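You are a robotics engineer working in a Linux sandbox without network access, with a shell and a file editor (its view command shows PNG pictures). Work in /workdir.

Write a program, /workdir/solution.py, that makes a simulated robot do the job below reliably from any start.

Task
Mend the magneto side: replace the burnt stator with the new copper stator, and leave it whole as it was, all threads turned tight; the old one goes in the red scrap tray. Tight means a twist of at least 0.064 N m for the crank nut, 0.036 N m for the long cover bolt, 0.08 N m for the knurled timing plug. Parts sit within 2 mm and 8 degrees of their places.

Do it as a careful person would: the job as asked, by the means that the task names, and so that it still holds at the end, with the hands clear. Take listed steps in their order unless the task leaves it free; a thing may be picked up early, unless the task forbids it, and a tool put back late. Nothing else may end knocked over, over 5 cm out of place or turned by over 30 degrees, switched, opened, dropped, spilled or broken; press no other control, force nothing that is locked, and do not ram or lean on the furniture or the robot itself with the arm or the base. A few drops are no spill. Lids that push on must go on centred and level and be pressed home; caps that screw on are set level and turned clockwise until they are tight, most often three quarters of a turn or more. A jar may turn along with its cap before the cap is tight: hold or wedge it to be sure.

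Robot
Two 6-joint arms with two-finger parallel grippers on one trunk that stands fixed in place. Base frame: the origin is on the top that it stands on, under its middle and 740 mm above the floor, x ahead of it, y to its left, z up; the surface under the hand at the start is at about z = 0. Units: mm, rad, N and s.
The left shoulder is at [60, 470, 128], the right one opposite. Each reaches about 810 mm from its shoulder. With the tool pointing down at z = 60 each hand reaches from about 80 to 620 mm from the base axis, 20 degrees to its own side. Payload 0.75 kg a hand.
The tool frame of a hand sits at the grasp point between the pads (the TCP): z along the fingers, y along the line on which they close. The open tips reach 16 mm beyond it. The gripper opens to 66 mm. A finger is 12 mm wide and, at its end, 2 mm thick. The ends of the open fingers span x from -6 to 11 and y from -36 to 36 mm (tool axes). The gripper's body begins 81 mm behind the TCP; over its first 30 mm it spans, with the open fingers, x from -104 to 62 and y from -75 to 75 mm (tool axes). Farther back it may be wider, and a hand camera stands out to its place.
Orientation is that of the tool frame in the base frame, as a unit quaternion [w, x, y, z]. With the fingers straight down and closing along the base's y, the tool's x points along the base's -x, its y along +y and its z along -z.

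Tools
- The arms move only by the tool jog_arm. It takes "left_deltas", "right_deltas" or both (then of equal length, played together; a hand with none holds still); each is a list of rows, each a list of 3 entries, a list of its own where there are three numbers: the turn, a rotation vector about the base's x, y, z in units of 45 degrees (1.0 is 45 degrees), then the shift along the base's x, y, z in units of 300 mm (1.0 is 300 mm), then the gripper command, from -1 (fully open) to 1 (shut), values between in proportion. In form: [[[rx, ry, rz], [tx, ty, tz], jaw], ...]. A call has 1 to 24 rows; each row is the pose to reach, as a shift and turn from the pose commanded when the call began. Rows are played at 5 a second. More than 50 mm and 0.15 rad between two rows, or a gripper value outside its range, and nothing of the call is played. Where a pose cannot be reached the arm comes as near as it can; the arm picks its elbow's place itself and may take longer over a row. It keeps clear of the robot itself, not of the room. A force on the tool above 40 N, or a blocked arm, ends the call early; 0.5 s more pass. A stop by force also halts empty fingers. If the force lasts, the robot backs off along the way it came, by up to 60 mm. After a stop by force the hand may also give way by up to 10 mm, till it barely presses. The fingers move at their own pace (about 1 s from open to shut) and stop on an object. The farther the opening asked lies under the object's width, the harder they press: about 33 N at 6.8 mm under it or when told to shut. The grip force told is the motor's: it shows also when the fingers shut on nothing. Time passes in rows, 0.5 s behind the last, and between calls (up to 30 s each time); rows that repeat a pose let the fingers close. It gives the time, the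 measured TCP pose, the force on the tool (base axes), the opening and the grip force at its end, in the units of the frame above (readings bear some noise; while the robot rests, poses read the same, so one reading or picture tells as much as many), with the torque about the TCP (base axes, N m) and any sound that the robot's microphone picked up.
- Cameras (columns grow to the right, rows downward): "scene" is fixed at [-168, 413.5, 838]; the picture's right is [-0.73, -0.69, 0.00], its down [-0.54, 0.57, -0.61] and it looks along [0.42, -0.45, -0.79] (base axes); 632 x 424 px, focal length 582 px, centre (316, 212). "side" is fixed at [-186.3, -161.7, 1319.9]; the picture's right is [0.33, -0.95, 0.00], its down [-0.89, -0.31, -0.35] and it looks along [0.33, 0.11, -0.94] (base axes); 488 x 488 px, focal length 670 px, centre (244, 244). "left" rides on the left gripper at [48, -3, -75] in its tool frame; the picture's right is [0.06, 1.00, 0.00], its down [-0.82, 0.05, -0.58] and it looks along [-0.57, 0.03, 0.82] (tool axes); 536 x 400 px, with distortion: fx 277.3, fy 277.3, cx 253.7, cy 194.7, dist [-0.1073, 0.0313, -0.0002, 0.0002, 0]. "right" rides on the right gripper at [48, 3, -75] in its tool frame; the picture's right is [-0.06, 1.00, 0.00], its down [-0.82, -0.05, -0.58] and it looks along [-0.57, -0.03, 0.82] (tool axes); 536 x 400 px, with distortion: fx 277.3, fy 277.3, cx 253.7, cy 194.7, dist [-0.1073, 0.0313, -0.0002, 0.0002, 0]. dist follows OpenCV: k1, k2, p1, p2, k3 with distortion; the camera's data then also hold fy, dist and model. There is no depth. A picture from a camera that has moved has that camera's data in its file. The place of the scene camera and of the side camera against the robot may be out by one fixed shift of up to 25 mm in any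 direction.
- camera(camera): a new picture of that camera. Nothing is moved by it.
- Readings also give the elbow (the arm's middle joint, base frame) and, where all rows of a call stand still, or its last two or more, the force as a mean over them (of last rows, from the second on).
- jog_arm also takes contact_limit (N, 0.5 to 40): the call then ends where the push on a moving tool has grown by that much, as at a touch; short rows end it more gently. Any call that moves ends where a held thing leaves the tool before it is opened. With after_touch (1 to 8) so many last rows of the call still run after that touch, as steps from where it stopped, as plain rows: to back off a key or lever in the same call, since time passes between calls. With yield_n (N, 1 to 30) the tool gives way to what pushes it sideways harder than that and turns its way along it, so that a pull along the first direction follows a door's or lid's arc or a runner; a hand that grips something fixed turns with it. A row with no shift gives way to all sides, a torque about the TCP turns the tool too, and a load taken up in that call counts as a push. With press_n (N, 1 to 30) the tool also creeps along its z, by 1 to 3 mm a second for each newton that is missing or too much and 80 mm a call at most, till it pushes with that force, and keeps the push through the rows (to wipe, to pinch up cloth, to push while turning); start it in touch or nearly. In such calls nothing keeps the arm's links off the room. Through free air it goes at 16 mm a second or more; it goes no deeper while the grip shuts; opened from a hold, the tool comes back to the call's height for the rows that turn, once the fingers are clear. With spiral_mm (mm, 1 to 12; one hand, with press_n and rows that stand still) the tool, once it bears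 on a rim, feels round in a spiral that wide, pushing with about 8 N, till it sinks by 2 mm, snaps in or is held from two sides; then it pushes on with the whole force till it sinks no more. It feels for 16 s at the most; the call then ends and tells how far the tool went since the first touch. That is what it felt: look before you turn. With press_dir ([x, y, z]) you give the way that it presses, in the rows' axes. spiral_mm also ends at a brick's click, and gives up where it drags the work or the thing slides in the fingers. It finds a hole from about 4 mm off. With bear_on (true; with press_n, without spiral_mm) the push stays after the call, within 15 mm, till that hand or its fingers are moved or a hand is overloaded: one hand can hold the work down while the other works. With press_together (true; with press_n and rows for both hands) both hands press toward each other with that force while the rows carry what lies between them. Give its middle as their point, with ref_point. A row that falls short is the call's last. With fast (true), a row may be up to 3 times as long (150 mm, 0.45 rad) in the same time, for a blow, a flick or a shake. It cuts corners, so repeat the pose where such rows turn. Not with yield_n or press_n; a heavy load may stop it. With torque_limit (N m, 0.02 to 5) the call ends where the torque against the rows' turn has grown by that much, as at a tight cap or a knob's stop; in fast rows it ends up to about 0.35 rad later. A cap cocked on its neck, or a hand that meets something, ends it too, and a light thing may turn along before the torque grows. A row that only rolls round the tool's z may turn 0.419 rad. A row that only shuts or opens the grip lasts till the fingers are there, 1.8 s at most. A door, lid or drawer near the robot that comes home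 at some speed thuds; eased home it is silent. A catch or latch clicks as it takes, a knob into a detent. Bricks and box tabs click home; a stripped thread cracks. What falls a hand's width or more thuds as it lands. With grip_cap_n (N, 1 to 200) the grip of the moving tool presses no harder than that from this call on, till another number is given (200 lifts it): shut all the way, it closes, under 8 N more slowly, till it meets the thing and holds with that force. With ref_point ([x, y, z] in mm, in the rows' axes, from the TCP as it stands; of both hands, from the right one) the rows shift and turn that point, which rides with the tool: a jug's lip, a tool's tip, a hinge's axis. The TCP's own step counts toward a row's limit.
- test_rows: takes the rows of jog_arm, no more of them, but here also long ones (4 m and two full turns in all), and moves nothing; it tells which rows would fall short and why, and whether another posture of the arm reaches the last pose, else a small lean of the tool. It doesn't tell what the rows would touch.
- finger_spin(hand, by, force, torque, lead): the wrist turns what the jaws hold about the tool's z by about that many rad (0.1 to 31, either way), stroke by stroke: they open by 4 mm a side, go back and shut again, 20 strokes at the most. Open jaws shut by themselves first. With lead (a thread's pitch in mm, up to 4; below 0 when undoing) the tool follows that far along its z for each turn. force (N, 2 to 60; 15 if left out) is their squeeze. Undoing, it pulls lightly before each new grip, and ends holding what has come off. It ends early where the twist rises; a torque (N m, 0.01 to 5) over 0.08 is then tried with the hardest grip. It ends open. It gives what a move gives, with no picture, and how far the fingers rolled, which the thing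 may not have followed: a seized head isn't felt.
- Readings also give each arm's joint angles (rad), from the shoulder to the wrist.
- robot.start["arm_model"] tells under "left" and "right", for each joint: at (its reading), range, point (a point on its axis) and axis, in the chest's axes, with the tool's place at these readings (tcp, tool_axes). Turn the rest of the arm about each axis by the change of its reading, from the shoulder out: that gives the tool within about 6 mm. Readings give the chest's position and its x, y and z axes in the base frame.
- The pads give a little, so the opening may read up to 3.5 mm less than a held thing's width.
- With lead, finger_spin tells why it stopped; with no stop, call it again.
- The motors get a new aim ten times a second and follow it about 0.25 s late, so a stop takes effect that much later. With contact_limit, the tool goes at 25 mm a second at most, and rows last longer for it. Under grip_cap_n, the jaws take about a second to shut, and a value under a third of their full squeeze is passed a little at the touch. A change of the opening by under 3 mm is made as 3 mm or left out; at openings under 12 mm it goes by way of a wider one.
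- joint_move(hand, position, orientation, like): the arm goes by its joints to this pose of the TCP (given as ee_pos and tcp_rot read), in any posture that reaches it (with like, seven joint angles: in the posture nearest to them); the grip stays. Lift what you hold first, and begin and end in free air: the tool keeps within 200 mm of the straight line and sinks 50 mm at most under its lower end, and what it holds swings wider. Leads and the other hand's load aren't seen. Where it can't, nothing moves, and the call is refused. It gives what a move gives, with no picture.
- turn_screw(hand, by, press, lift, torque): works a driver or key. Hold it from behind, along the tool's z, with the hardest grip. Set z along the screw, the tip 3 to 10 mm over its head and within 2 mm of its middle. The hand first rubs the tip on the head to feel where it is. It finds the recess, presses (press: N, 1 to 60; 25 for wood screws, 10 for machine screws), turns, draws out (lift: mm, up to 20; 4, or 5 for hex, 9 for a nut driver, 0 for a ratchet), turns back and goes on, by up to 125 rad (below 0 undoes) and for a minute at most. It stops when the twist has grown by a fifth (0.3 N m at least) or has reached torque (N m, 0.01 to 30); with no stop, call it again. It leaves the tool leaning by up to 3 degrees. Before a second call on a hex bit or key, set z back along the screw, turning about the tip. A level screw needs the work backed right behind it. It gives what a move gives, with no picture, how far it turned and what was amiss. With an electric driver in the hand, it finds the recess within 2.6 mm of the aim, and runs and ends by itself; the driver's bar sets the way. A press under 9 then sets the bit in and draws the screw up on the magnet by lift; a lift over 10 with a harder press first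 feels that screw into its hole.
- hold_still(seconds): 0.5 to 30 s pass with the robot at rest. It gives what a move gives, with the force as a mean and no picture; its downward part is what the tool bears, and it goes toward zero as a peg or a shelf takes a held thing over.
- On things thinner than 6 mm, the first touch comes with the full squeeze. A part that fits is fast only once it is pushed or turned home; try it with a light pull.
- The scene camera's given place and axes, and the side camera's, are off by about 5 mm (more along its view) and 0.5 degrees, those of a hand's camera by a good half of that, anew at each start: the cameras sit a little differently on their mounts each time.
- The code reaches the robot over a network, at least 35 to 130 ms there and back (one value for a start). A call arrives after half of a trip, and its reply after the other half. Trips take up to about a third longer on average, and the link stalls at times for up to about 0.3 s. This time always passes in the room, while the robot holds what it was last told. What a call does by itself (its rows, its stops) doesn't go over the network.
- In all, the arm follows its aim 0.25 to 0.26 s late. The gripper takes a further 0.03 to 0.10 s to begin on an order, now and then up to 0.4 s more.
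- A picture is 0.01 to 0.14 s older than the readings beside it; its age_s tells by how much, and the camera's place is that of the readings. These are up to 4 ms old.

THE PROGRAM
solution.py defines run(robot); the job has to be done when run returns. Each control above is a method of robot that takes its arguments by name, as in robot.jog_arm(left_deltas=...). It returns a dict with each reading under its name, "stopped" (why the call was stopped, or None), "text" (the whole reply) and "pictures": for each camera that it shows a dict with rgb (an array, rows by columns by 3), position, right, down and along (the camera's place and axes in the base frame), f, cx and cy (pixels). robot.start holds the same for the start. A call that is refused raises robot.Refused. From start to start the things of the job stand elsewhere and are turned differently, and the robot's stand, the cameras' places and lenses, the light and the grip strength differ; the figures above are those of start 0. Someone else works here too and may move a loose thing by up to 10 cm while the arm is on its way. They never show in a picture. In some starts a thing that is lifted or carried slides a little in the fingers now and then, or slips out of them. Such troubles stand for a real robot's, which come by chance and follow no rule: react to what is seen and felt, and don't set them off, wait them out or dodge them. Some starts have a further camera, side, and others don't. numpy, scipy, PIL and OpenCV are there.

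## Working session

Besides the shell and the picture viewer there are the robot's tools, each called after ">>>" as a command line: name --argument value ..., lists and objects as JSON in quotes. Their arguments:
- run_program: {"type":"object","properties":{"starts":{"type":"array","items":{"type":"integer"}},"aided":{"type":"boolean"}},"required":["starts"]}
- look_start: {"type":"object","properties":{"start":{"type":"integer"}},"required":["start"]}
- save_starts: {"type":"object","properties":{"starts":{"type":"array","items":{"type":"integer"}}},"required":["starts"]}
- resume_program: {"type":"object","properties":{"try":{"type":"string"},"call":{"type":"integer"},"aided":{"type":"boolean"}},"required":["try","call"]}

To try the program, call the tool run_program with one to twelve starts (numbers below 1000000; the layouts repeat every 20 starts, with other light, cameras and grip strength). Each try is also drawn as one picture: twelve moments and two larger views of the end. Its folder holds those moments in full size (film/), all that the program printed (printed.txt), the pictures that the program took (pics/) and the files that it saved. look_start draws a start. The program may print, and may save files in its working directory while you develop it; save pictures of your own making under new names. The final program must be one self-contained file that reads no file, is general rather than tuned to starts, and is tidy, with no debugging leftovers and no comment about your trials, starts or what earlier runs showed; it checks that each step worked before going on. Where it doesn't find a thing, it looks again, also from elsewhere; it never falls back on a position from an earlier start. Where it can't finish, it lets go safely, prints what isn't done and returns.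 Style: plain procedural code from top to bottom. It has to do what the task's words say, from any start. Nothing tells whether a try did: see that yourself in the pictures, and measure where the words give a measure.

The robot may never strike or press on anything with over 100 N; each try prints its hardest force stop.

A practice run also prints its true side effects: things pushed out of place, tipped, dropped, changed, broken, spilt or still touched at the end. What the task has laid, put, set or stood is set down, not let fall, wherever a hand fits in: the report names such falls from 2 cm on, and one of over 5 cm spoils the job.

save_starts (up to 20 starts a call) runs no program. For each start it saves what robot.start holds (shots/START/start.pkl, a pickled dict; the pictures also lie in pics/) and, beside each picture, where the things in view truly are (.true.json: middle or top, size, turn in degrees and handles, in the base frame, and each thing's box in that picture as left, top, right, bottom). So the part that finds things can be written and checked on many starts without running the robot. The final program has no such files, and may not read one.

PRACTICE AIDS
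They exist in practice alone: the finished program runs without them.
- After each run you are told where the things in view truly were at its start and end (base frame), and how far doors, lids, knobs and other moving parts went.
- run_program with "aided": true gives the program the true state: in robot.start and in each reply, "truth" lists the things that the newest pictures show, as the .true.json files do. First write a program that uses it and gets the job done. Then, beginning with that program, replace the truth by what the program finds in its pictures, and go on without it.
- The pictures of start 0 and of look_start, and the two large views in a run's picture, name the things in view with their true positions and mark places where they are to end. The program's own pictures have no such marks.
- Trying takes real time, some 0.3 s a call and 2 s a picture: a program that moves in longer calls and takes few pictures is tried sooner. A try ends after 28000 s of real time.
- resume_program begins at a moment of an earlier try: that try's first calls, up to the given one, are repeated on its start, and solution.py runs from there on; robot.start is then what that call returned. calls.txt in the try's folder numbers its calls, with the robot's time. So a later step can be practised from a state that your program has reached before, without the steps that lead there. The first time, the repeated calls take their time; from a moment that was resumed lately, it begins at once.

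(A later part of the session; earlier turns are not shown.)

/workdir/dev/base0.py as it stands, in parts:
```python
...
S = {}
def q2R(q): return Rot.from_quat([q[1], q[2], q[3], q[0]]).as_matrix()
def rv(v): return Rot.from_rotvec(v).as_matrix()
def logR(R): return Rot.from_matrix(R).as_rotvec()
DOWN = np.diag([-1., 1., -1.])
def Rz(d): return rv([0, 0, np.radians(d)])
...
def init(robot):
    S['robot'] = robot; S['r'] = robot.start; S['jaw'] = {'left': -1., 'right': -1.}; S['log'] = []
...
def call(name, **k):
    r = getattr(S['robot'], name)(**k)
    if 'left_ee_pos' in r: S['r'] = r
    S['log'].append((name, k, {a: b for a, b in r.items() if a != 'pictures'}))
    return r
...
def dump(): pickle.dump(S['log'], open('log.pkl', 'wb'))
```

View /tmp/m0.png

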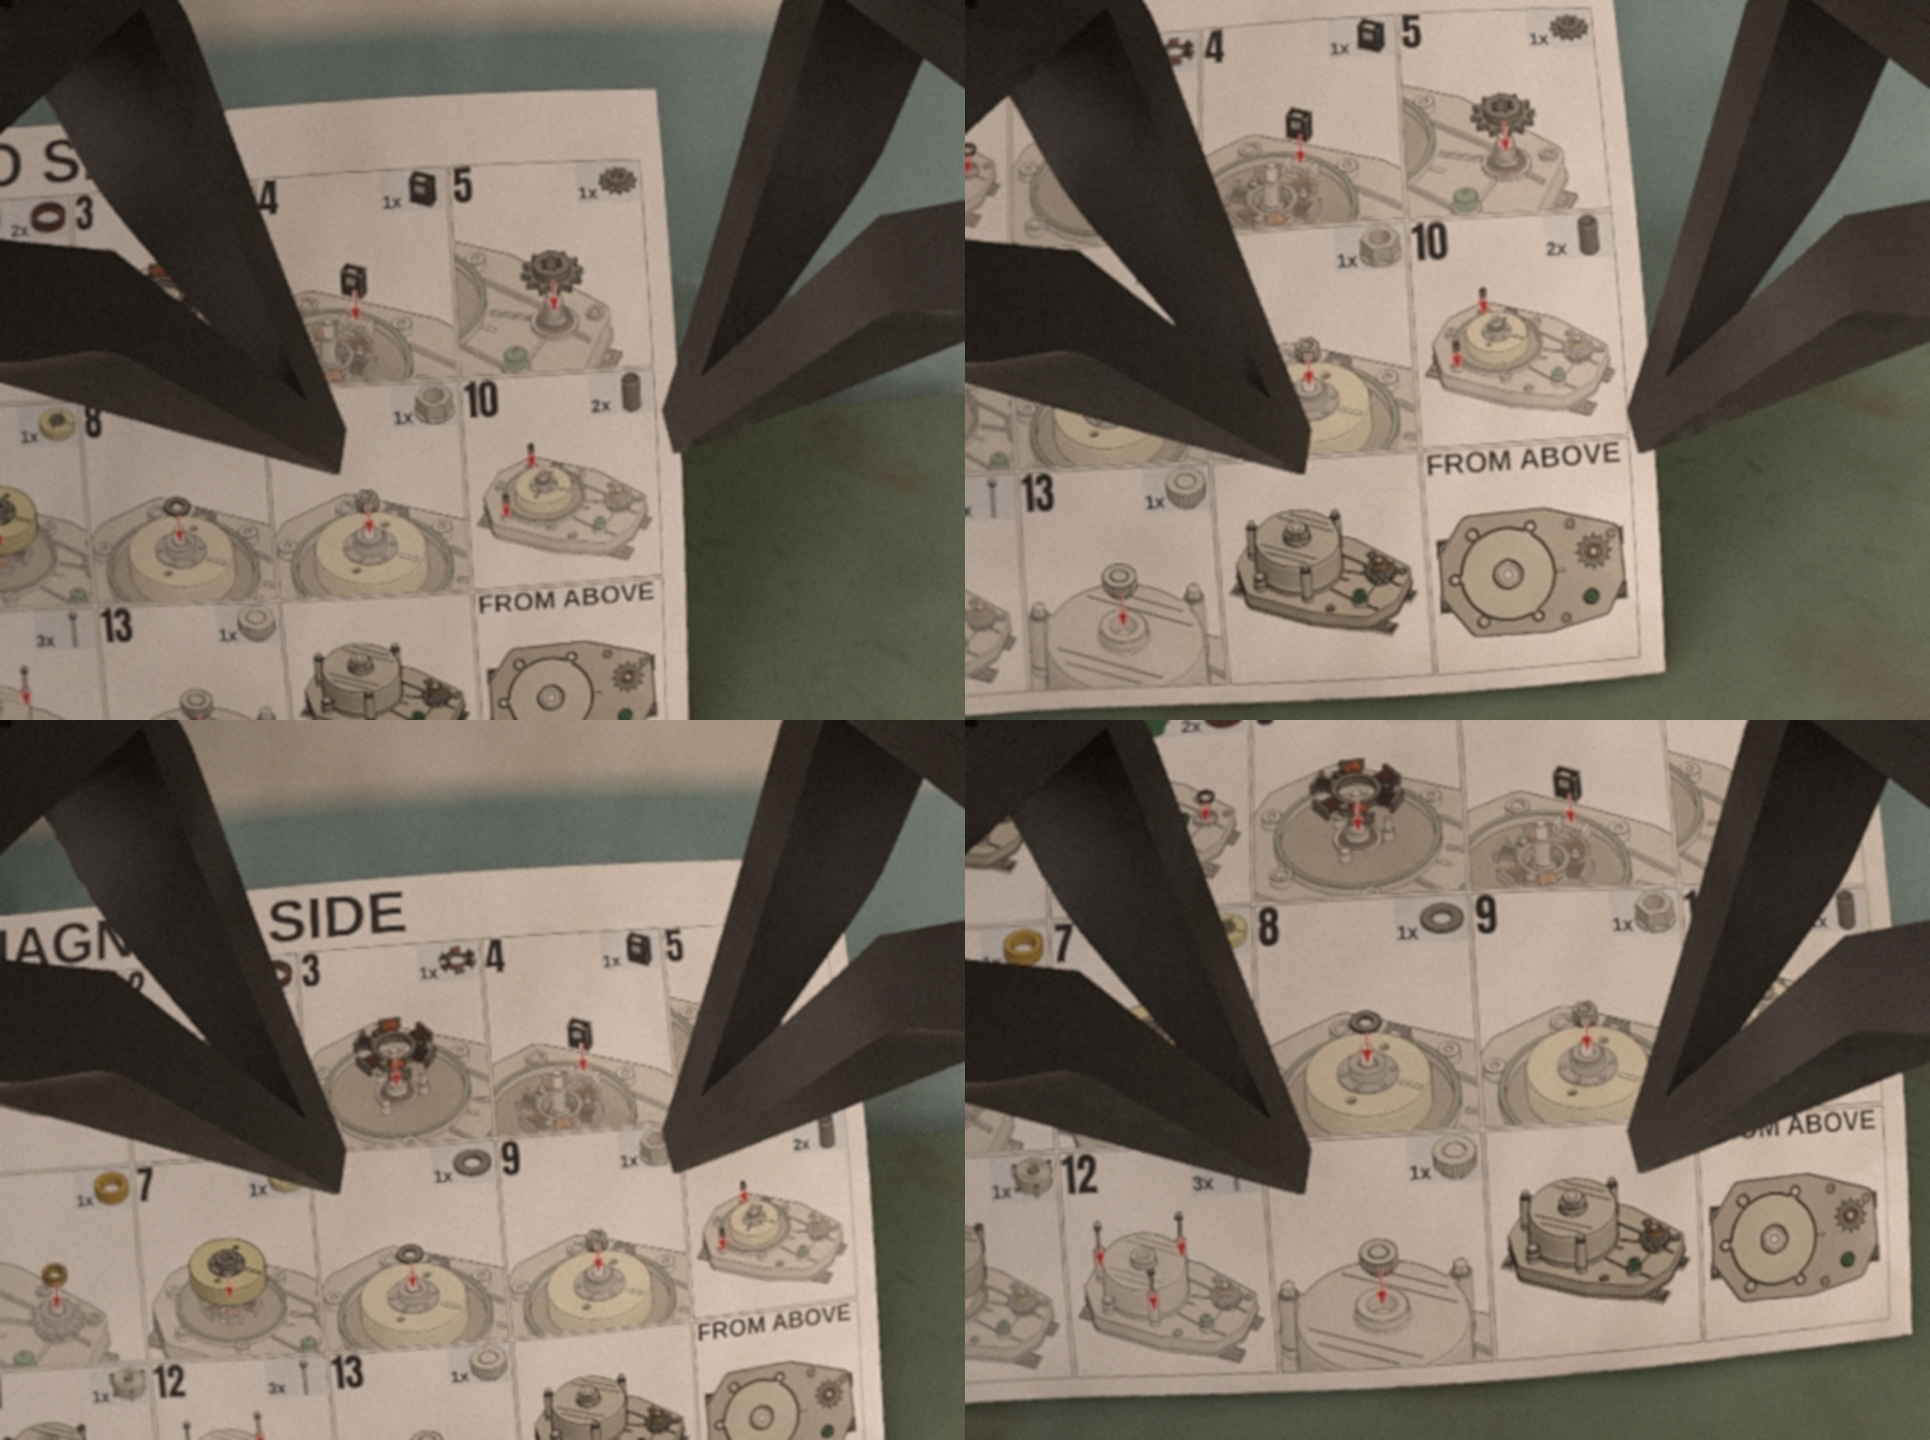

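View /tmp/m1.png

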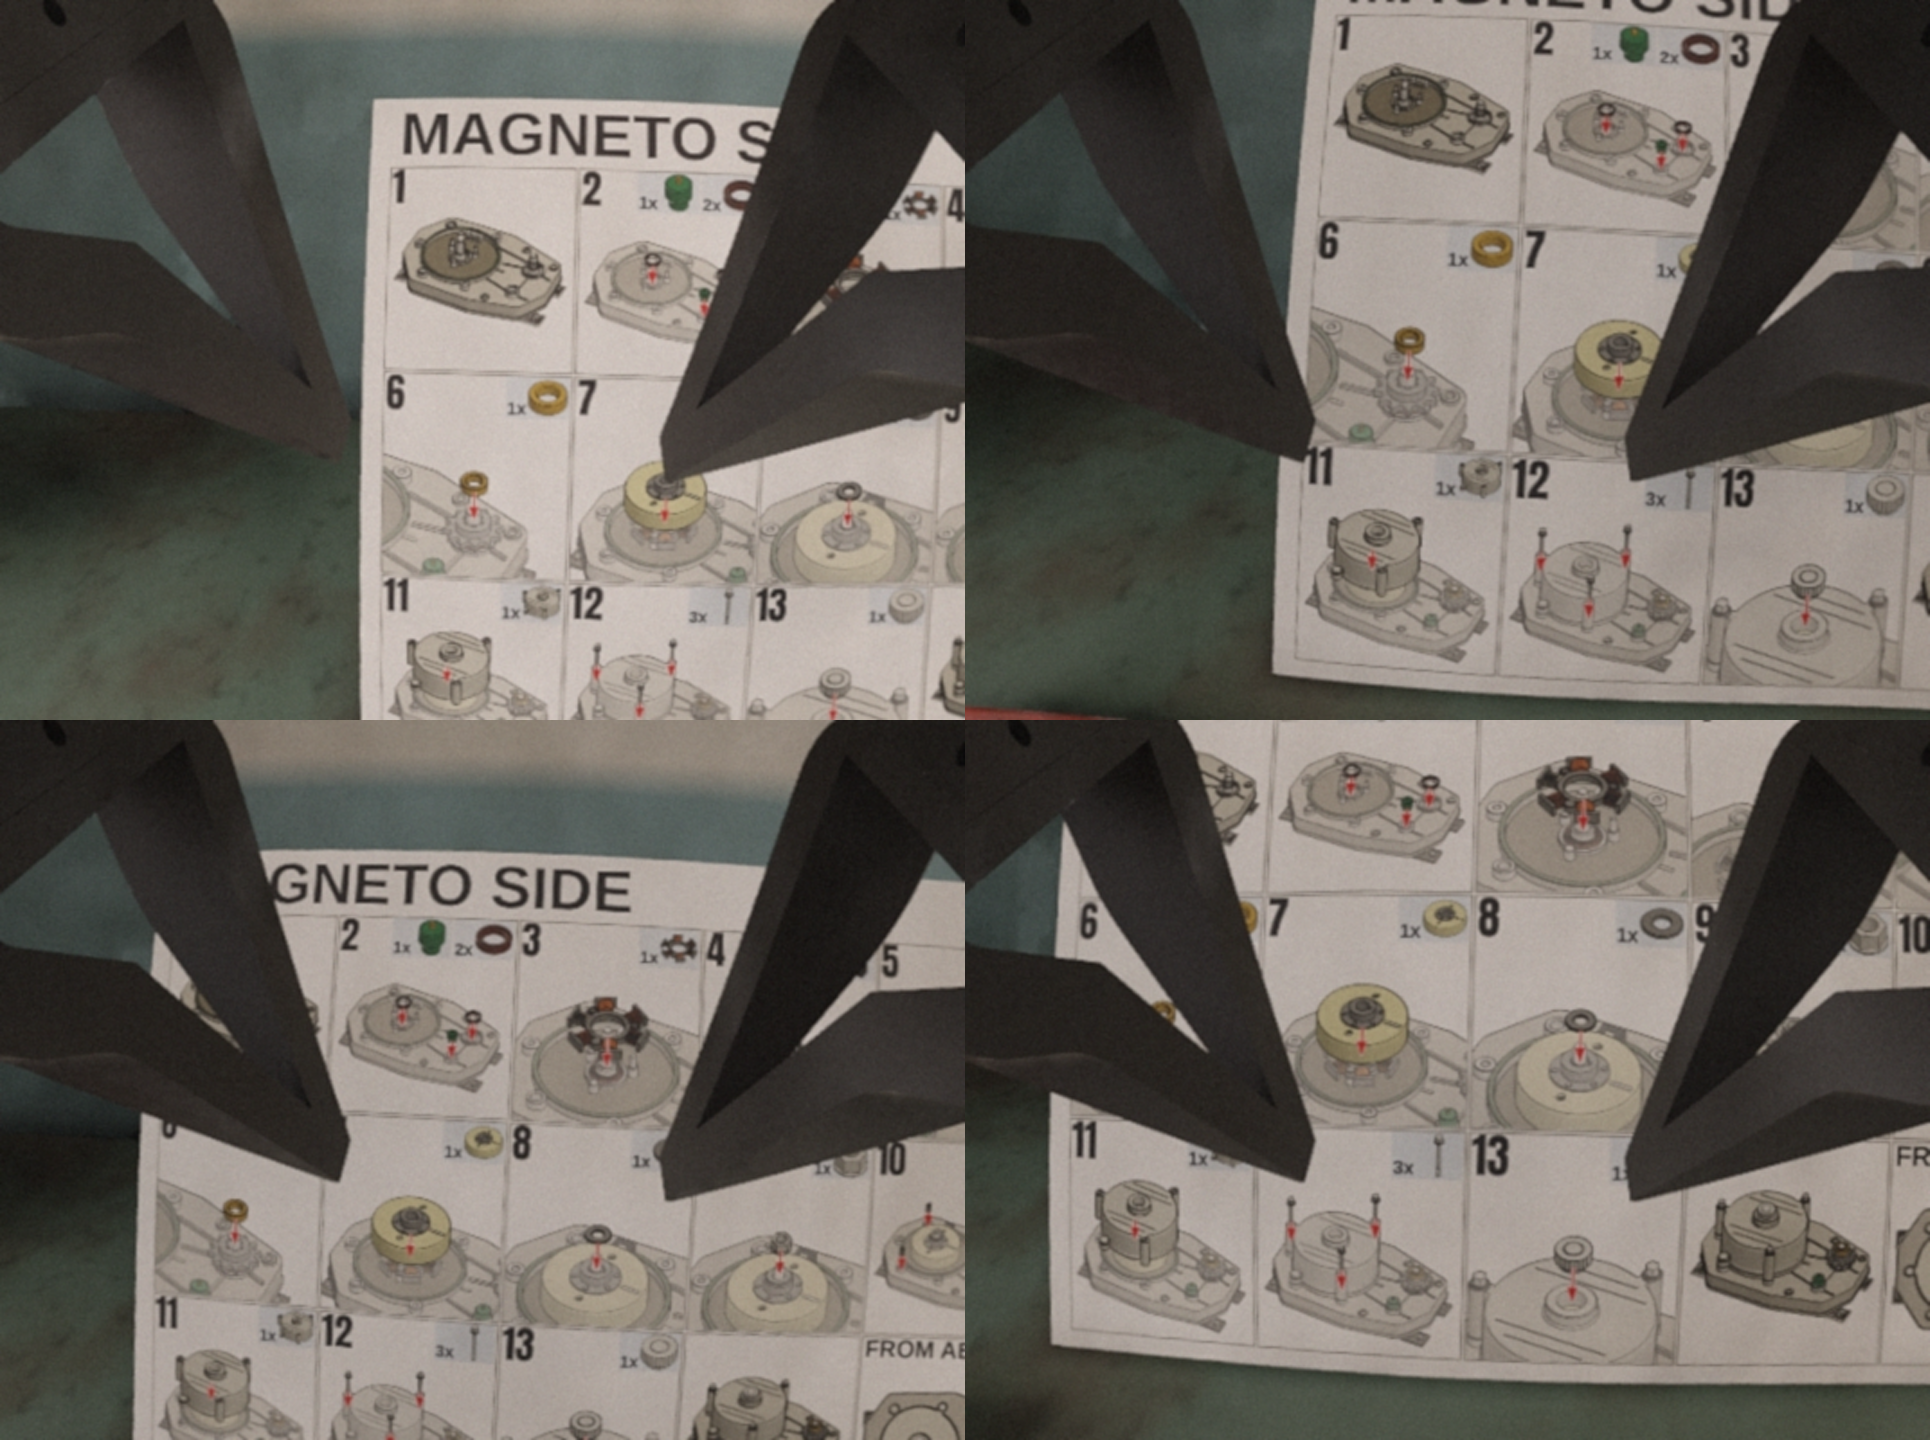

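```bash
cd /workdir; cat >> dev/base0.py <<'EOF'
JI = [0, 1, 3, 4, 5, 6]
def qread(h, r=None): return np.array((r or S['r'])[h + '_joint angles'], float)[JI]
def model(start, h):
    m = start['arm_model'][h]
    ax = np.array(m['axis'])[JI]; ax /= np.linalg.norm(ax, axis=1)[:, None]
    u, _, vt = np.linalg.svd(np.array(m['tool_axes']).T)
    c = np.array([0, 0, 128.])
    return dict(at=np.array(m['at'])[JI], pt=np.array(m['point'])[JI] + c, ax=ax, p=np.array(m['tcp']) + c, R=u @ vt, rng=np.array(m['range'])[JI])
def fk(M, q, jac=False):
    R = np.eye(3); t = np.zeros(3); A = []; P = []
    for i in range(6):
        A.append(R @ M['ax'][i]); P.append(R @ M['pt'][i] + t)
        Ri = rv(M['ax'][i] * (q[i] - M['at'][i]))
        t = t + R @ (M['pt'][i] - Ri @ M['pt'][i]); R = R @ Ri
    p = R @ M['p'] + t; Rt = R @ M['R']
    if not jac: return p, Rt
    A = np.array(A); P = np.array(P)
    return p, Rt, np.vstack([np.cross(A, p - P).T, A.T])
def ik(M, p, R, q):
    q = np.array(q, float)
    for i in range(60):
        p0, R0, J = fk(M, q, True)
        e = np.r_[(p - p0) / 300, logR(R @ R0.T)]
        if np.abs(e).max() < 1e-6: break
        J = J.copy(); J[:3] /= 300
        d = np.linalg.solve(J.T @ J + 1e-6 * np.eye(6), J.T @ e)
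        q += d * min(1, 0.3 / np.abs(d).max())
    return q
EOF
python3 - <<'EOF'
exec(open('dev/base0.py').read())
st=pickle.load(open('shots/8/start.pkl','rb'))
log=pickle.load(open('runs/002_start8/log.pkl','rb'))
for h in('left','right'):
    M=model(st,h)
    for n,k,r in log:
        if n=='jog_arm' and h+'_deltas' in k:
            p,R=fk(M,qread(h,r))
            print(h,p-r[h+'_ee_pos'],np.degrees(logR(R@q2R(r[h+'_tcp_rot']).T)), r[h+'_force'],r[h+'_moment'])
    p,R,J=fk(M,np.zeros(6),True); print(p,R,J)
print(log[3][2].keys(), log[3][2]['taken'])
d=pickle.load(open('runs/002_start8/leaf0.pkl','rb'))
print({k:v for k,v in d.items() if k not in('rgb','truth')})
print(d['truth'])
EOF
```

```text
left [-0.39 -0.06  0.51] [ 0.02 -0.09 -0.05] [6.4, -4.1, 5.9] [-0.28, -0.15, -0.02]
left [-0.02  0.05 -0.27] [-0.    0.07  0.06] [-7.7, 9.6, -3.7] [0.16, 0.24, 0.09]
left [ 0.15 -0.16  0.26] [-0.01  0.    0.01] [0.8, -1.2, 5.6] [0.16, 0.17, 0.1]
left [-0.41 -0.55 -0.22] [ 0.02  0.01 -0.06] [0.4, -0.9, -6.9] [-0.12, -0.21, -0.11]
left [-0.18 -0.22  0.1 ] [ 0.05 -0.02 -0.09] [-8.8, 17.0, -7.9] [-0.18, -0.21, -0.07]
left [ 0.18  0.46 -0.39] [0.11 0.07 0.09] [10.7, -19.0, 0.9] [0.16, 0.19, 0.12]
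left [ 0.05 -0.4  -0.57] [ 0.1  -0.06 -0.09] [-0.3, 1.1, -6.5] [-0.26, 0.03, -0.1]
left [-0.33 -0.14  0.19] [ 0.02 -0.05 -0.19] [6.3, -6.3, 6.2] [-0.13, -0.32, 0.06]
[119.51 469.94 927.72] [[ 1.  0. -0.]
 [-0.  1. -0.]
 [ 0.  0.  1.]] [[ -0.06 799.72 499.64  -0.07 199.73  -0.04]
 [-59.51  -0.07  -0.04   0.06  -0.01   0.09]
 [ -0.   -59.51   0.07  -0.     0.06   0.  ]
 [  0.     0.     0.     0.     0.    -0.  ]
 [  0.     1.     1.    -0.     1.     0.  ]
 [ -1.     0.    -0.    -1.    -0.    -1.  ]]
right [ 0.13 -0.04  0.19] [ 0.07 -0.03 -0.02] [9.2, 12.0, 3.1] [-0.06, 0.22, -0.03]
right [-0.18  0.2   0.18] [-0.06  0.04  0.08] [7.6, 11.0, 2.0] [-0.11, 0.25, -0.14]
right [ 0.12 -0.1   0.59] [-0.03 -0.07  0.03] [1.4, 1.2, -5.3] [0.15, -0.2, 0.04]
right [ 0.61 -0.21  0.21] [0.08 0.04 0.06] [-7.9, -15.3, -7.2] [0.16, -0.24, 0.05]
right [-0.54 -0.2   0.33] [0.03 0.05 0.03] [8.8, 17.9, 1.1] [-0.13, 0.2, -0.09]
right [-0.32  0.22  0.1 ] [-0.05 -0.05  0.11] [-0.5, -0.7, -6.6] [0.29, -0.04, 0.11]
right [-0.27  0.38  0.32] [ 0.12 -0.03  0.16] [5.8, 4.0, 5.2] [0.09, -0.29, -0.04]
[ 119.58 -469.96  927.77] [[ 1. -0. -0.]
 [ 0.  1. -0.]
 [ 0.  0.  1.]] [[ -0.04 799.77 499.73  -0.07 199.73  -0.09]
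 [ 59.58   0.05   0.03   0.04   0.01  -0.04]
 [  0.   -59.58  -0.05   0.    -0.    -0.  ]
 [  0.    -0.    -0.     0.    -0.    -0.  ]
 [  0.     1.     1.    -0.     1.    -0.  ]
 [  1.     0.    -0.     1.     0.     1.  ]]
dict_keys(['stopped', 'text', 'taken', 'truth']) 
{'position': array([ 321.5, -135.6,  264.9]), 'right': array([0.05, 1.  , 0.02]), 'down': array([ 0.51, -0.04,  0.86]), 'along': array([ 0.86, -0.03, -0.52]), 'f': 277.3, 'cx': 253.7, 'cy': 194.7, 'fy': 277.3, 'dist': array([-0.11,  0.03, -0.  ,  0.  ,  0.  ]), 'model': 'radial', 'age_s': 0.127, 'read': {'stopped': None, 'clock': 3.0, 'left_ee_pos': [250.5, 327.5, 293.2], 'left_tcp_rot': [0.001, -0.001, 1.0, -0.002], 'left_force': [7.1, -5.7, 5.8], 'left_moment': [-0.19, -0.14, 0.02], 'left_grip_width': 66.1, 'left_grip_force': 0.1, 'left_joint angles': [0.641, -0.379, 0.0, 1.735, 0.003, 1.784, 0.641], 'left_elbow': [15.0, 503.0, 429.2], 'right_ee_pos': [395.1, -138.4, 215.5], 'right_tcp_rot': [0.206, -0.004, 0.979, -0.002], 'right_force': [9.2, 12.0, 3.1], 'right_moment': [-0.06, 0.22, -0.03], 'right_grip_width': 66.1, 'right_grip_force': 0.1, 'right_joint angles': [0.916, 0.202, 0.0, 1.407, -0.34, 1.288, 0.963], 'right_elbow': [132.0, -376.0, 409.9], "right joints allow a turn about the tool's z of": [2.094, -4.014], 'chest position': [-0.2, -0.0, 127.8], 'chest axes': [[1.0, 0.0, 0.0], [0.0, 1.0, 0.0], [0.0, 0.0, 1.0]], 'truth': [{'name': 'small sprocket', 'centre': [270.0, -72.0, 69.0], 'size': [54.0, 54.0, 14.0], 'yaw': -90.0, 'tilt': 0, 'foot_top_z': [62.0, 77.0]}, {'name': 'domed magneto cover', 'centre': [244.0, 69.0, 94.0], 'size': [160.0, 158.0, 68.0], 'yaw': -90.0, 'tilt': 0, 'foot_top_z': [60.0, 128.0]}, {'name': 'neutral switch', 'centre': [200.0, -65.0, 64.0], 'size': [20.0, 20.0, 28.0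], 'yaw': -90.0, 'tilt': 0, 'foot_top_z': [50.0, 78.0]}, {'name': 'copper stator', 'centre': [159.0, -247.0, 8.0], 'size': [79.0, 79.0, 15.0], 'yaw': 62.0, 'tilt': 0, 'foot_top_z': [0.0, 15.0]}, {'name': 'sprocket collar', 'centre': [270.0, -72.0, 81.0], 'size': [25.0, 25.0, 9.0], 'yaw': -90.0, 'tilt': 0, 'foot_top_z': [77.0, 86.0]}, {'name': 'long cover bolt', 'centre': [316.0, 23.0, 88.0], 'size': [14.0, 14.0, 73.0], 'yaw': -90.0, 'tilt': 0, 'foot_top_z': [51.0, 124.0]}, {'name': 'long cover bolt', 'centre': [242.0, 140.0, 88.0], 'size': [14.0, 14.0, 73.0], 'yaw': -90.0, 'tilt': 0, 'foot_top_z': [51.0, 124.0]}, {'name': 'long cover bolt', 'centre': [177.0, 18.0, 88.0], 'size': [14.0, 14.0, 73.0], 'yaw': -90.0, 'tilt': 0, 'foot_top_z': [51.0, 124.0]}, {'name': 'knurled timing plug', 'centre': [245.0, 60.0, 130.0], 'size': [30.0, 30.0, 18.0], 'yaw': -90.0, 'tilt': 0, 'foot_top_z': [121.0, 139.0]}, {'name': 'mag scrap', 'top': [311.0, 272.0, 4.0], 'size': [111.0, 111.0], 'yaw': -89.0}, {'name': 'leaflet', 'centre': [498.0, 0.0, 133.0], 'size': [420.0, 193.0, 265.0], 'yaw': -90.0, 'tilt': 0, 'foot_top_z': [0.0, 265.0]}, {'name': 'red scrap tray', 'centre': [311.0, 272.0, 11.0], 'size': [125.0, 125.0, 22.0], 'yaw': -89.0, 'tilt': 0, 'foot_top_z': [0.0, 22.0]}]}}
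[{'name': 'small sprocket', 'centre': [270.0, -72.0, 69.0], 'size': [54.0, 54.0, 14.0], 'yaw': -90.0, 'tilt': 0, 'foot_top_z': [62.0, 77.0]}, {'name': 'domed magneto cover', 'centre': [244.0, 69.0, 94.0], 'size': [160.0, 158.0, 68.0], 'yaw': -90.0, 'tilt': 0, 'foot_top_z': [60.0, 128.0]}, {'name': 'neutral switch', 'centre': [200.0, -65.0, 64.0], 'size': [20.0, 20.0, 28.0], 'yaw': -90.0, 'tilt': 0, 'foot_top_z': [50.0, 78.0]}, {'name': 'copper stator', 'centre': [159.0, -247.0, 8.0], 'size': [79.0, 79.0, 15.0], 'yaw': 62.0, 'tilt': 0, 'foot_top_z': [0.0, 15.0]}, {'name': 'sprocket collar', 'centre': [270.0, -72.0, 81.0], 'size': [25.0, 25.0, 9.0], 'yaw': -90.0, 'tilt': 0, 'foot_top_z': [77.0, 86.0]}, {'name': 'long cover bolt', 'centre': [316.0, 23.0, 88.0], 'size': [14.0, 14.0, 73.0], 'yaw': -90.0, 'tilt': 0, 'foot_top_z': [51.0, 124.0]}, {'name': 'long cover bolt', 'centre': [242.0, 140.0, 88.0], 'size': [14.0, 14.0, 73.0], 'yaw': -90.0, 'tilt': 0, 'foot_top_z': [51.0, 124.0]}, {'name': 'long cover bolt', 'centre': [177.0, 18.0, 88.0], 'size': [14.0, 14.0, 73.0], 'yaw': -90.0, 'tilt': 0, 'foot_top_z': [51.0, 124.0]}, {'name': 'knurled timing plug', 'centre': [245.0, 60.0, 130.0], 'size': [30.0, 30.0, 18.0], 'yaw': -90.0, 'tilt': 0, 'foot_top_z': [121.0, 139.0]}, {'name': 'mag scrap', 'top': [311.0, 272.0, 4.0], 'size': [111.0, 111.0], 'yaw': -89.0}, {'name': 'leaflet', 'centre': [498.0, 0.0, 133.0], 'size': [420.0, 193.0, 265.0], 'yaw': -90.0, 'tilt': 0, 'foot_top_z': [0.0, 265.0]}, {'name': 'red scrap tray', 'centre': [311.0, 272.0, 11.0], 'size': [125.0, 125.0, 22.0], 'yaw': -89.0, 'tilt': 0, 'foot_top_z': [0.0, 22.0]}]
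```

```bash
cd /workdir; cat >> dev/base0.py <<'EOF'
def setup(robot):
    init(robot)
    S['M'] = {h: model(robot.start, h) for h in ('left', 'right')}
    S['qc'] = {h: qread(h) for h in ('left', 'right')}
    pickle.dump({k: v for k, v in robot.start.items()}, open('start.pkl', 'wb'))
def R2q(R):
    x, y, z, w = Rot.from_matrix(R).as_quat(); return [w, x, y, z]
def jmove(h, p, R):
    q = ik(S['M'][h], np.array(p, float), R, qread(h))
    r = call('joint_move', hand=h, position=list(map(float, p)), orientation=R2q(R), like=[q[0], q[1], 0, q[2], q[3], q[4], q[5]])
    S['qc'][h] = q; S['log'][-1][2]['qc'] = {a: b.copy() for a, b in S['qc'].items()}
    return r
def qrows(h, qs, jaw=None, **k):
    M = S['M'][h]
    if jaw is not None: S['jaw'][h] = jaw
    p0, R0 = fk(M, S['qc'][h]); rows = []
    for q in qs:
        p, R = fk(M, q)
        rows.append([list(logR(R @ R0.T) / (np.pi / 4)), list((p - p0) / 300), S['jaw'][h]])
    r = call('jog_arm', **{h + '_deltas': rows}, **k)
    if r['stopped']: print('STOP', r['stopped'])
    S['qc'][h] = np.array(qs[-1]); S['log'][-1][2]['qc'] = {a: b.copy() for a, b in S['qc'].items()}
    return r
def cmove(h, p, R, step=40., astep=0.13, **k):
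    M = S['M'][h]; p0, R0 = fk(M, S['qc'][h]); p = np.array(p, float); w = logR(R @ R0.T)
    n = int(max(1, np.ceil(np.linalg.norm(p - p0) / step), np.ceil(np.linalg.norm(w) / astep)))
    qs = []; q = S['qc'][h]
    for i in range(1, n + 1):
        q = ik(M, p0 + (p - p0) * i / n, rv(w * i / n) @ R0, q); qs.append(q)
    for i in range(0, n, 20):
        r = qrows(h, qs[i:i + 20], **k)
        if r['stopped']: break
    return r
_snap = snap
def snap(cam, tag):
    r = call('camera', camera=cam)
    pic = r['pictures'][cam]
    d = dict(pic); d['read'] = {a: b for a, b in S['r'].items() if a not in ('pictures', 'text', 'arm_model')}
    d['truth'] = r.get('truth'); d['qc'] = {a: b.copy() for a, b in S['qc'].items()}; d['cam'] = cam
    pickle.dump(d, open(tag + '.pkl', 'wb'))
    cv2.imwrite(tag + '.png', pic['rgb'][:, :, ::-1])
    return d
EOF
cat dev/base0.py > solution.py; cat >> solution.py <<'EOF'
def run(robot):
    setup(robot)
    r = jmove('right', [250, -300, 290], DOWN); print(r['text'])
    h = 'left'
    r = jmove(h, [200, 60, 215], DOWN); print(r['text'])
    q0 = S['qc'][h].copy()
    n = 0
    for j in range(6):
        d = [0.006, 0.006, 0.008, 0.02, 0.02, 0.02][j]
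        for s in [1, 2, 3, 4, 5, 6, 7, 6, 5, 4, 3, 2, 1, 0, -1, -2, -3, -4, -5, -6, -7, -5, -3, -1, 0]:
            q = q0.copy(); q[j] += s * d
            r = qrows(h, [q, q])
            print(j, s, np.round((qread(h) - q0) * 1000), r[h + '_force'], r[h + '_moment'])
            if s in (7, 4, 1, -2, -5, -7, -1): snap(h, f'a{n:03d}'); n += 1
    r = call('hold_still', seconds=3); print('hold', np.round((qread(h) - q0) * 1000), r[h + '_force'], r[h + '_moment'])
    n = 0
    for (p, yaw, tilt) in [([200, 60, 215], 0, 0), ([245, 60, 200], 0, 0), ([245, 60, 200], 30, 0), ([245, 60, 200], 60, 0), ([245, 60, 200], 90, 0), ([245, 60, 200], 120, 0),([245, 60, 200], 60, 0),
                           ([245, 60, 200], -30, 0), ([245, 60, 200], -60, 0), ([245, 60, 200], -90, 0), ([245, 60, 200], -120, 0), ([245, 60, 200], -150, 0), ([245, 60, 200], -180, 0),
                           ([245, 120, 260], -90, 0), ([245, 180, 230], -90, 0), ([245, 180, 180], -90, 0), ([200, 160, 180], -50, 0), ([160, 100, 200], -20, 0), ([170, 20, 200], 0, 0),
                           ([200, 0, 200], -40, 0), ([230, 0, 200], -90, 0), ([300, 60, 200], -130, 0), ([300, 150, 200], -110, 0), ([245, 60, 165], -90, 0), ([245, 60, 165], 0, 0),
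                           ([242, 140, 165], -45, 0), ([177, 18, 165], -45, 0), ([316, 23, 165], -45, 0), ([250, 200, 220], 0, 0), ([280, 260, 160], 0, 0), ([140, 180, 170], -90, 0), ([110, 170, 100], -110, 0)]:
        r = cmove(h, p, Rz(yaw) @ DOWN)
        print(p, yaw, np.round((qread(h) - S['qc'][h]) * 1000), qread(h), r[h + '_force'], r[h + '_moment'])
        snap(h, f'b{n:03d}'); n += 1
    cmove(h, [130, 200, 220], Rz(-90) @ DOWN)
    cmove(h, [250, 330, 290], DOWN)
    h = 'right'; n = 0
    for (p, yaw) in [([250, -250, 200], 0), ([240, -260, 130], 0), ([290, -300, 110], 60), ([200, -300, 150], 60), ([159, -247, 100], 0), ([159, -247, 60], 0), ([159, -247, 60], 90), ([159, -247, 120], 120), ([200, -180, 200], 90),
                     ([240, -100, 200], 90), ([245, -30, 200], 90), ([190, -50, 200], 60), ([300, -50, 200], 120)]:
        r = cmove(h, p, Rz(yaw) @ DOWN)
        print(p, yaw, np.round((qread(h) - S['qc'][h]) * 1000), qread(h), r[h + '_force'], r[h + '_moment'])
        snap(h, f'c{n:03d}'); n += 1
    dump()
EOF
```

```text
(no output)
```

>>> run_program --starts '[8]' --aided true

```text
start 8: the program ran to its end; ended at 244 s after 311 calls; force stops 0; side effects: none; picture: runs/003_start8/film.png
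truly, at the start (base frame, mm): small sprocket middle [270.0, -72.0, 69.0], turned -90.0 degrees; domed magneto cover middle [244.0, 69.0, 94.0], turned -90.0 degrees; neutral switch middle [200.0, -65.0, 64.0], turned -90.0 degrees; copper stator middle [159.0, -247.0, 8.0], turned 62.0 degrees; sprocket collar middle [270.0, -72.0, 81.0], turned -90.0 degrees; long cover bolt middle [316.0, 23.0, 88.0], turned -90.0 degrees; long cover bolt middle [242.0, 140.0, 88.0], turned -90.0 degrees; long cover bolt middle [177.0, 18.0, 88.0], turned -90.0 degrees; knurled timing plug middle [245.0, 60.0, 130.0], turned -90.0 degrees; mag scrap top [311.0, 272.0, 4.0], turned -89.0 degrees; leaflet middle [498.0, 0.0, 133.0], turned -90.0 degrees; red scrap tray middle [311.0, 272.0, 11.0], turned -89.0 degrees
truly, at the end (base frame, mm): small sprocket middle [270.0, -72.0, 69.0], turned -90.0 degrees; domed magneto cover middle [244.0, 69.0, 94.0], turned -90.0 degrees; neutral switch middle [200.0, -65.0, 64.0], turned -90.0 degrees; copper stator middle [159.0, -247.0, 8.0], turned 62.0 degrees; sprocket collar middle [270.0, -72.0, 81.0], turned -90.0 degrees; long cover bolt middle [316.0, 23.0, 88.0], turned -90.0 degrees; long cover bolt middle [242.0, 140.0, 88.0], turned -90.0 degrees; long cover bolt middle [177.0, 18.0, 88.0], turned -90.0 degrees; knurled timing plug middle [245.0, 60.0, 130.0], turned -90.0 degrees; mag scrap top [311.0, 272.0, 4.0], turned -89.0 degrees; leaflet middle [498.0, 0.0, 133.0], turned -90.0 degrees; red scrap tray middle [311.0, 272.0, 11.0], turned -89.0 degrees
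0.03]
[242, 140, 165] -45 [   1.   28.  -10.   -3.   12. -172.] [ 1.07  0.11  1.68 -0.    1.39  0.11] [6.5, -12.5, 1.5] [0.2, 0.25, 0.02]
[177, 18, 165] -45 [  -1.    5.   21.   -3.   -3. -184.] [ 1.32  0.39  1.27 -0.    1.5   0.35] [-3.3, 15.2, -5.2] [-0.17, -0.13, -0.03]
[316, 23, 165] -45 [  -3.   11.   13.   -3.   -1. -175.] [ 1.05  0.6   0.93 -0.    1.64  0.09] [-9.0, 17.2, -6.5] [-0.26, -0.07, 0.0]
[250, 200, 220] 0 [   1.   28.   -4.   -1.   -4. -179.] [ 0.96 -0.07  1.71  0.    1.52  0.78] [6.8, -10.5, 2.9] [-0.19, -0.26, -0.04]
[280, 260, 160] 0 [   2.   25.  -10.   -1.   13. -173.] [ 0.76 -0.13  1.96  0.    1.33  0.59] [7.7, -8.8, 2.0] [0.2, 0.14, 0.02]
[140, 180, 170] -90 [  -6.    4.   13.   -3.   -0. -179.] [ 1.29 -0.17  1.97 -0.    1.36 -0.45] [-1.5, 8.2, -4.1] [-0.25, -0.19, -0.02]
[110, 170, 100] -110 [  -8.    6.   -7.   -1.    9. -178.] [ 1.4  -0.07  2.1  -0.    1.12 -0.69] [0.9, -0.5, 5.5] [0.26, 0.1, 0.06]
[250, -250, 200] 0 [-5. -7. 12. -3.  5. -7.] [ 0.85 -0.23  1.92 -0.    1.46  0.85] [1.2, 0.7, 4.3] [-0.23, 0.09, 0.01]
[240, -260, 130] 0 [ 0. -5.  6. -3.  6. -1.] [ 0.86 -0.22  2.14 -0.    1.22  0.86] [1.2, 0.5, 4.4] [-0.23, 0.08, 0.05]
[290, -300, 110] 60 [1. 3. 7. 0. 4. 6.] [ 0.64 -0.15  2.16  0.    1.15 -0.41] [-3.2, -1.7, 1.3] [-0.13, 0.11, 0.01]
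[200, -300, 150] 60 [ -8.  19.   4.  -2. -11.  -9.] [ 0.87 -0.41  2.26 -0.    1.3  -0.17] [5.0, 5.8, 1.7] [0.18, -0.27, 0.06]
[159, -247, 100] 0 [-1.  1. -1.  1.  3. -1.] [ 1.15 -0.28  2.31  0.    1.11  1.15] [0.0, 1.7, 5.2] [-0.26, 0.23, -0.02]
[159, -247, 60] 0 [ 1.  2. -3. -1.  4.  1.] [ 1.15 -0.2   2.38  0.    0.96  1.15] [0.5, -0.5, 4.1] [-0.19, 0.16, -0.02]
[159, -247, 60] 90 [1. 8. 2. 0. 1. 6.] [ 1.15 -0.19  2.39  0.    0.95 -0.41] [-1.2, -0.8, 1.0] [0.04, 0.08, -0.09]
[159, -247, 120] 120 [ 4. 10. 18.  1. -8.  5.] [ 1.16 -0.3   2.28  0.    1.18 -0.94] [1.0, 0.9, -5.7] [0.26, -0.15, 0.01]
[200, -180, 200] 90 [ 5.  0. 20. -2. -7. -4.] [ 1.13 -0.12  1.82 -0.    1.45 -0.45] [-3.3, -7.0, -4.6] [0.32, 0.0, 0.0]
[240, -100, 200] 90 [ 6.  1. 21. -2. -5.  1.] [ 1.12  0.18  1.46 -0.    1.52 -0.45] [-4.3, -9.8, -3.4] [0.3, -0.06, 0.01]
[245, -30, 200] 90 [  3.  -1.  28.  -3. -10.   1.] [ 1.18  0.43  1.09 -0.    1.64 -0.4 ] [-5.2, -13.5, -5.9] [0.27, 0.0, 0.04]
[190, -50, 200] 60 [ 1. 26.  7. -0.  2. -8.] [1.27 0.3  1.3  0.   1.57 0.21] [5.0, 16.1, 3.5] [-0.34, 0.06, 0.04]
[300, -50, 200] 120 [ 2.  2. 17. -1. -3.  8.] [ 1.05  0.46  1.04 -0.    1.66 -1.03] [-8.5, -13.5, -5.6] [0.2, 0.09, 0.0]
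```

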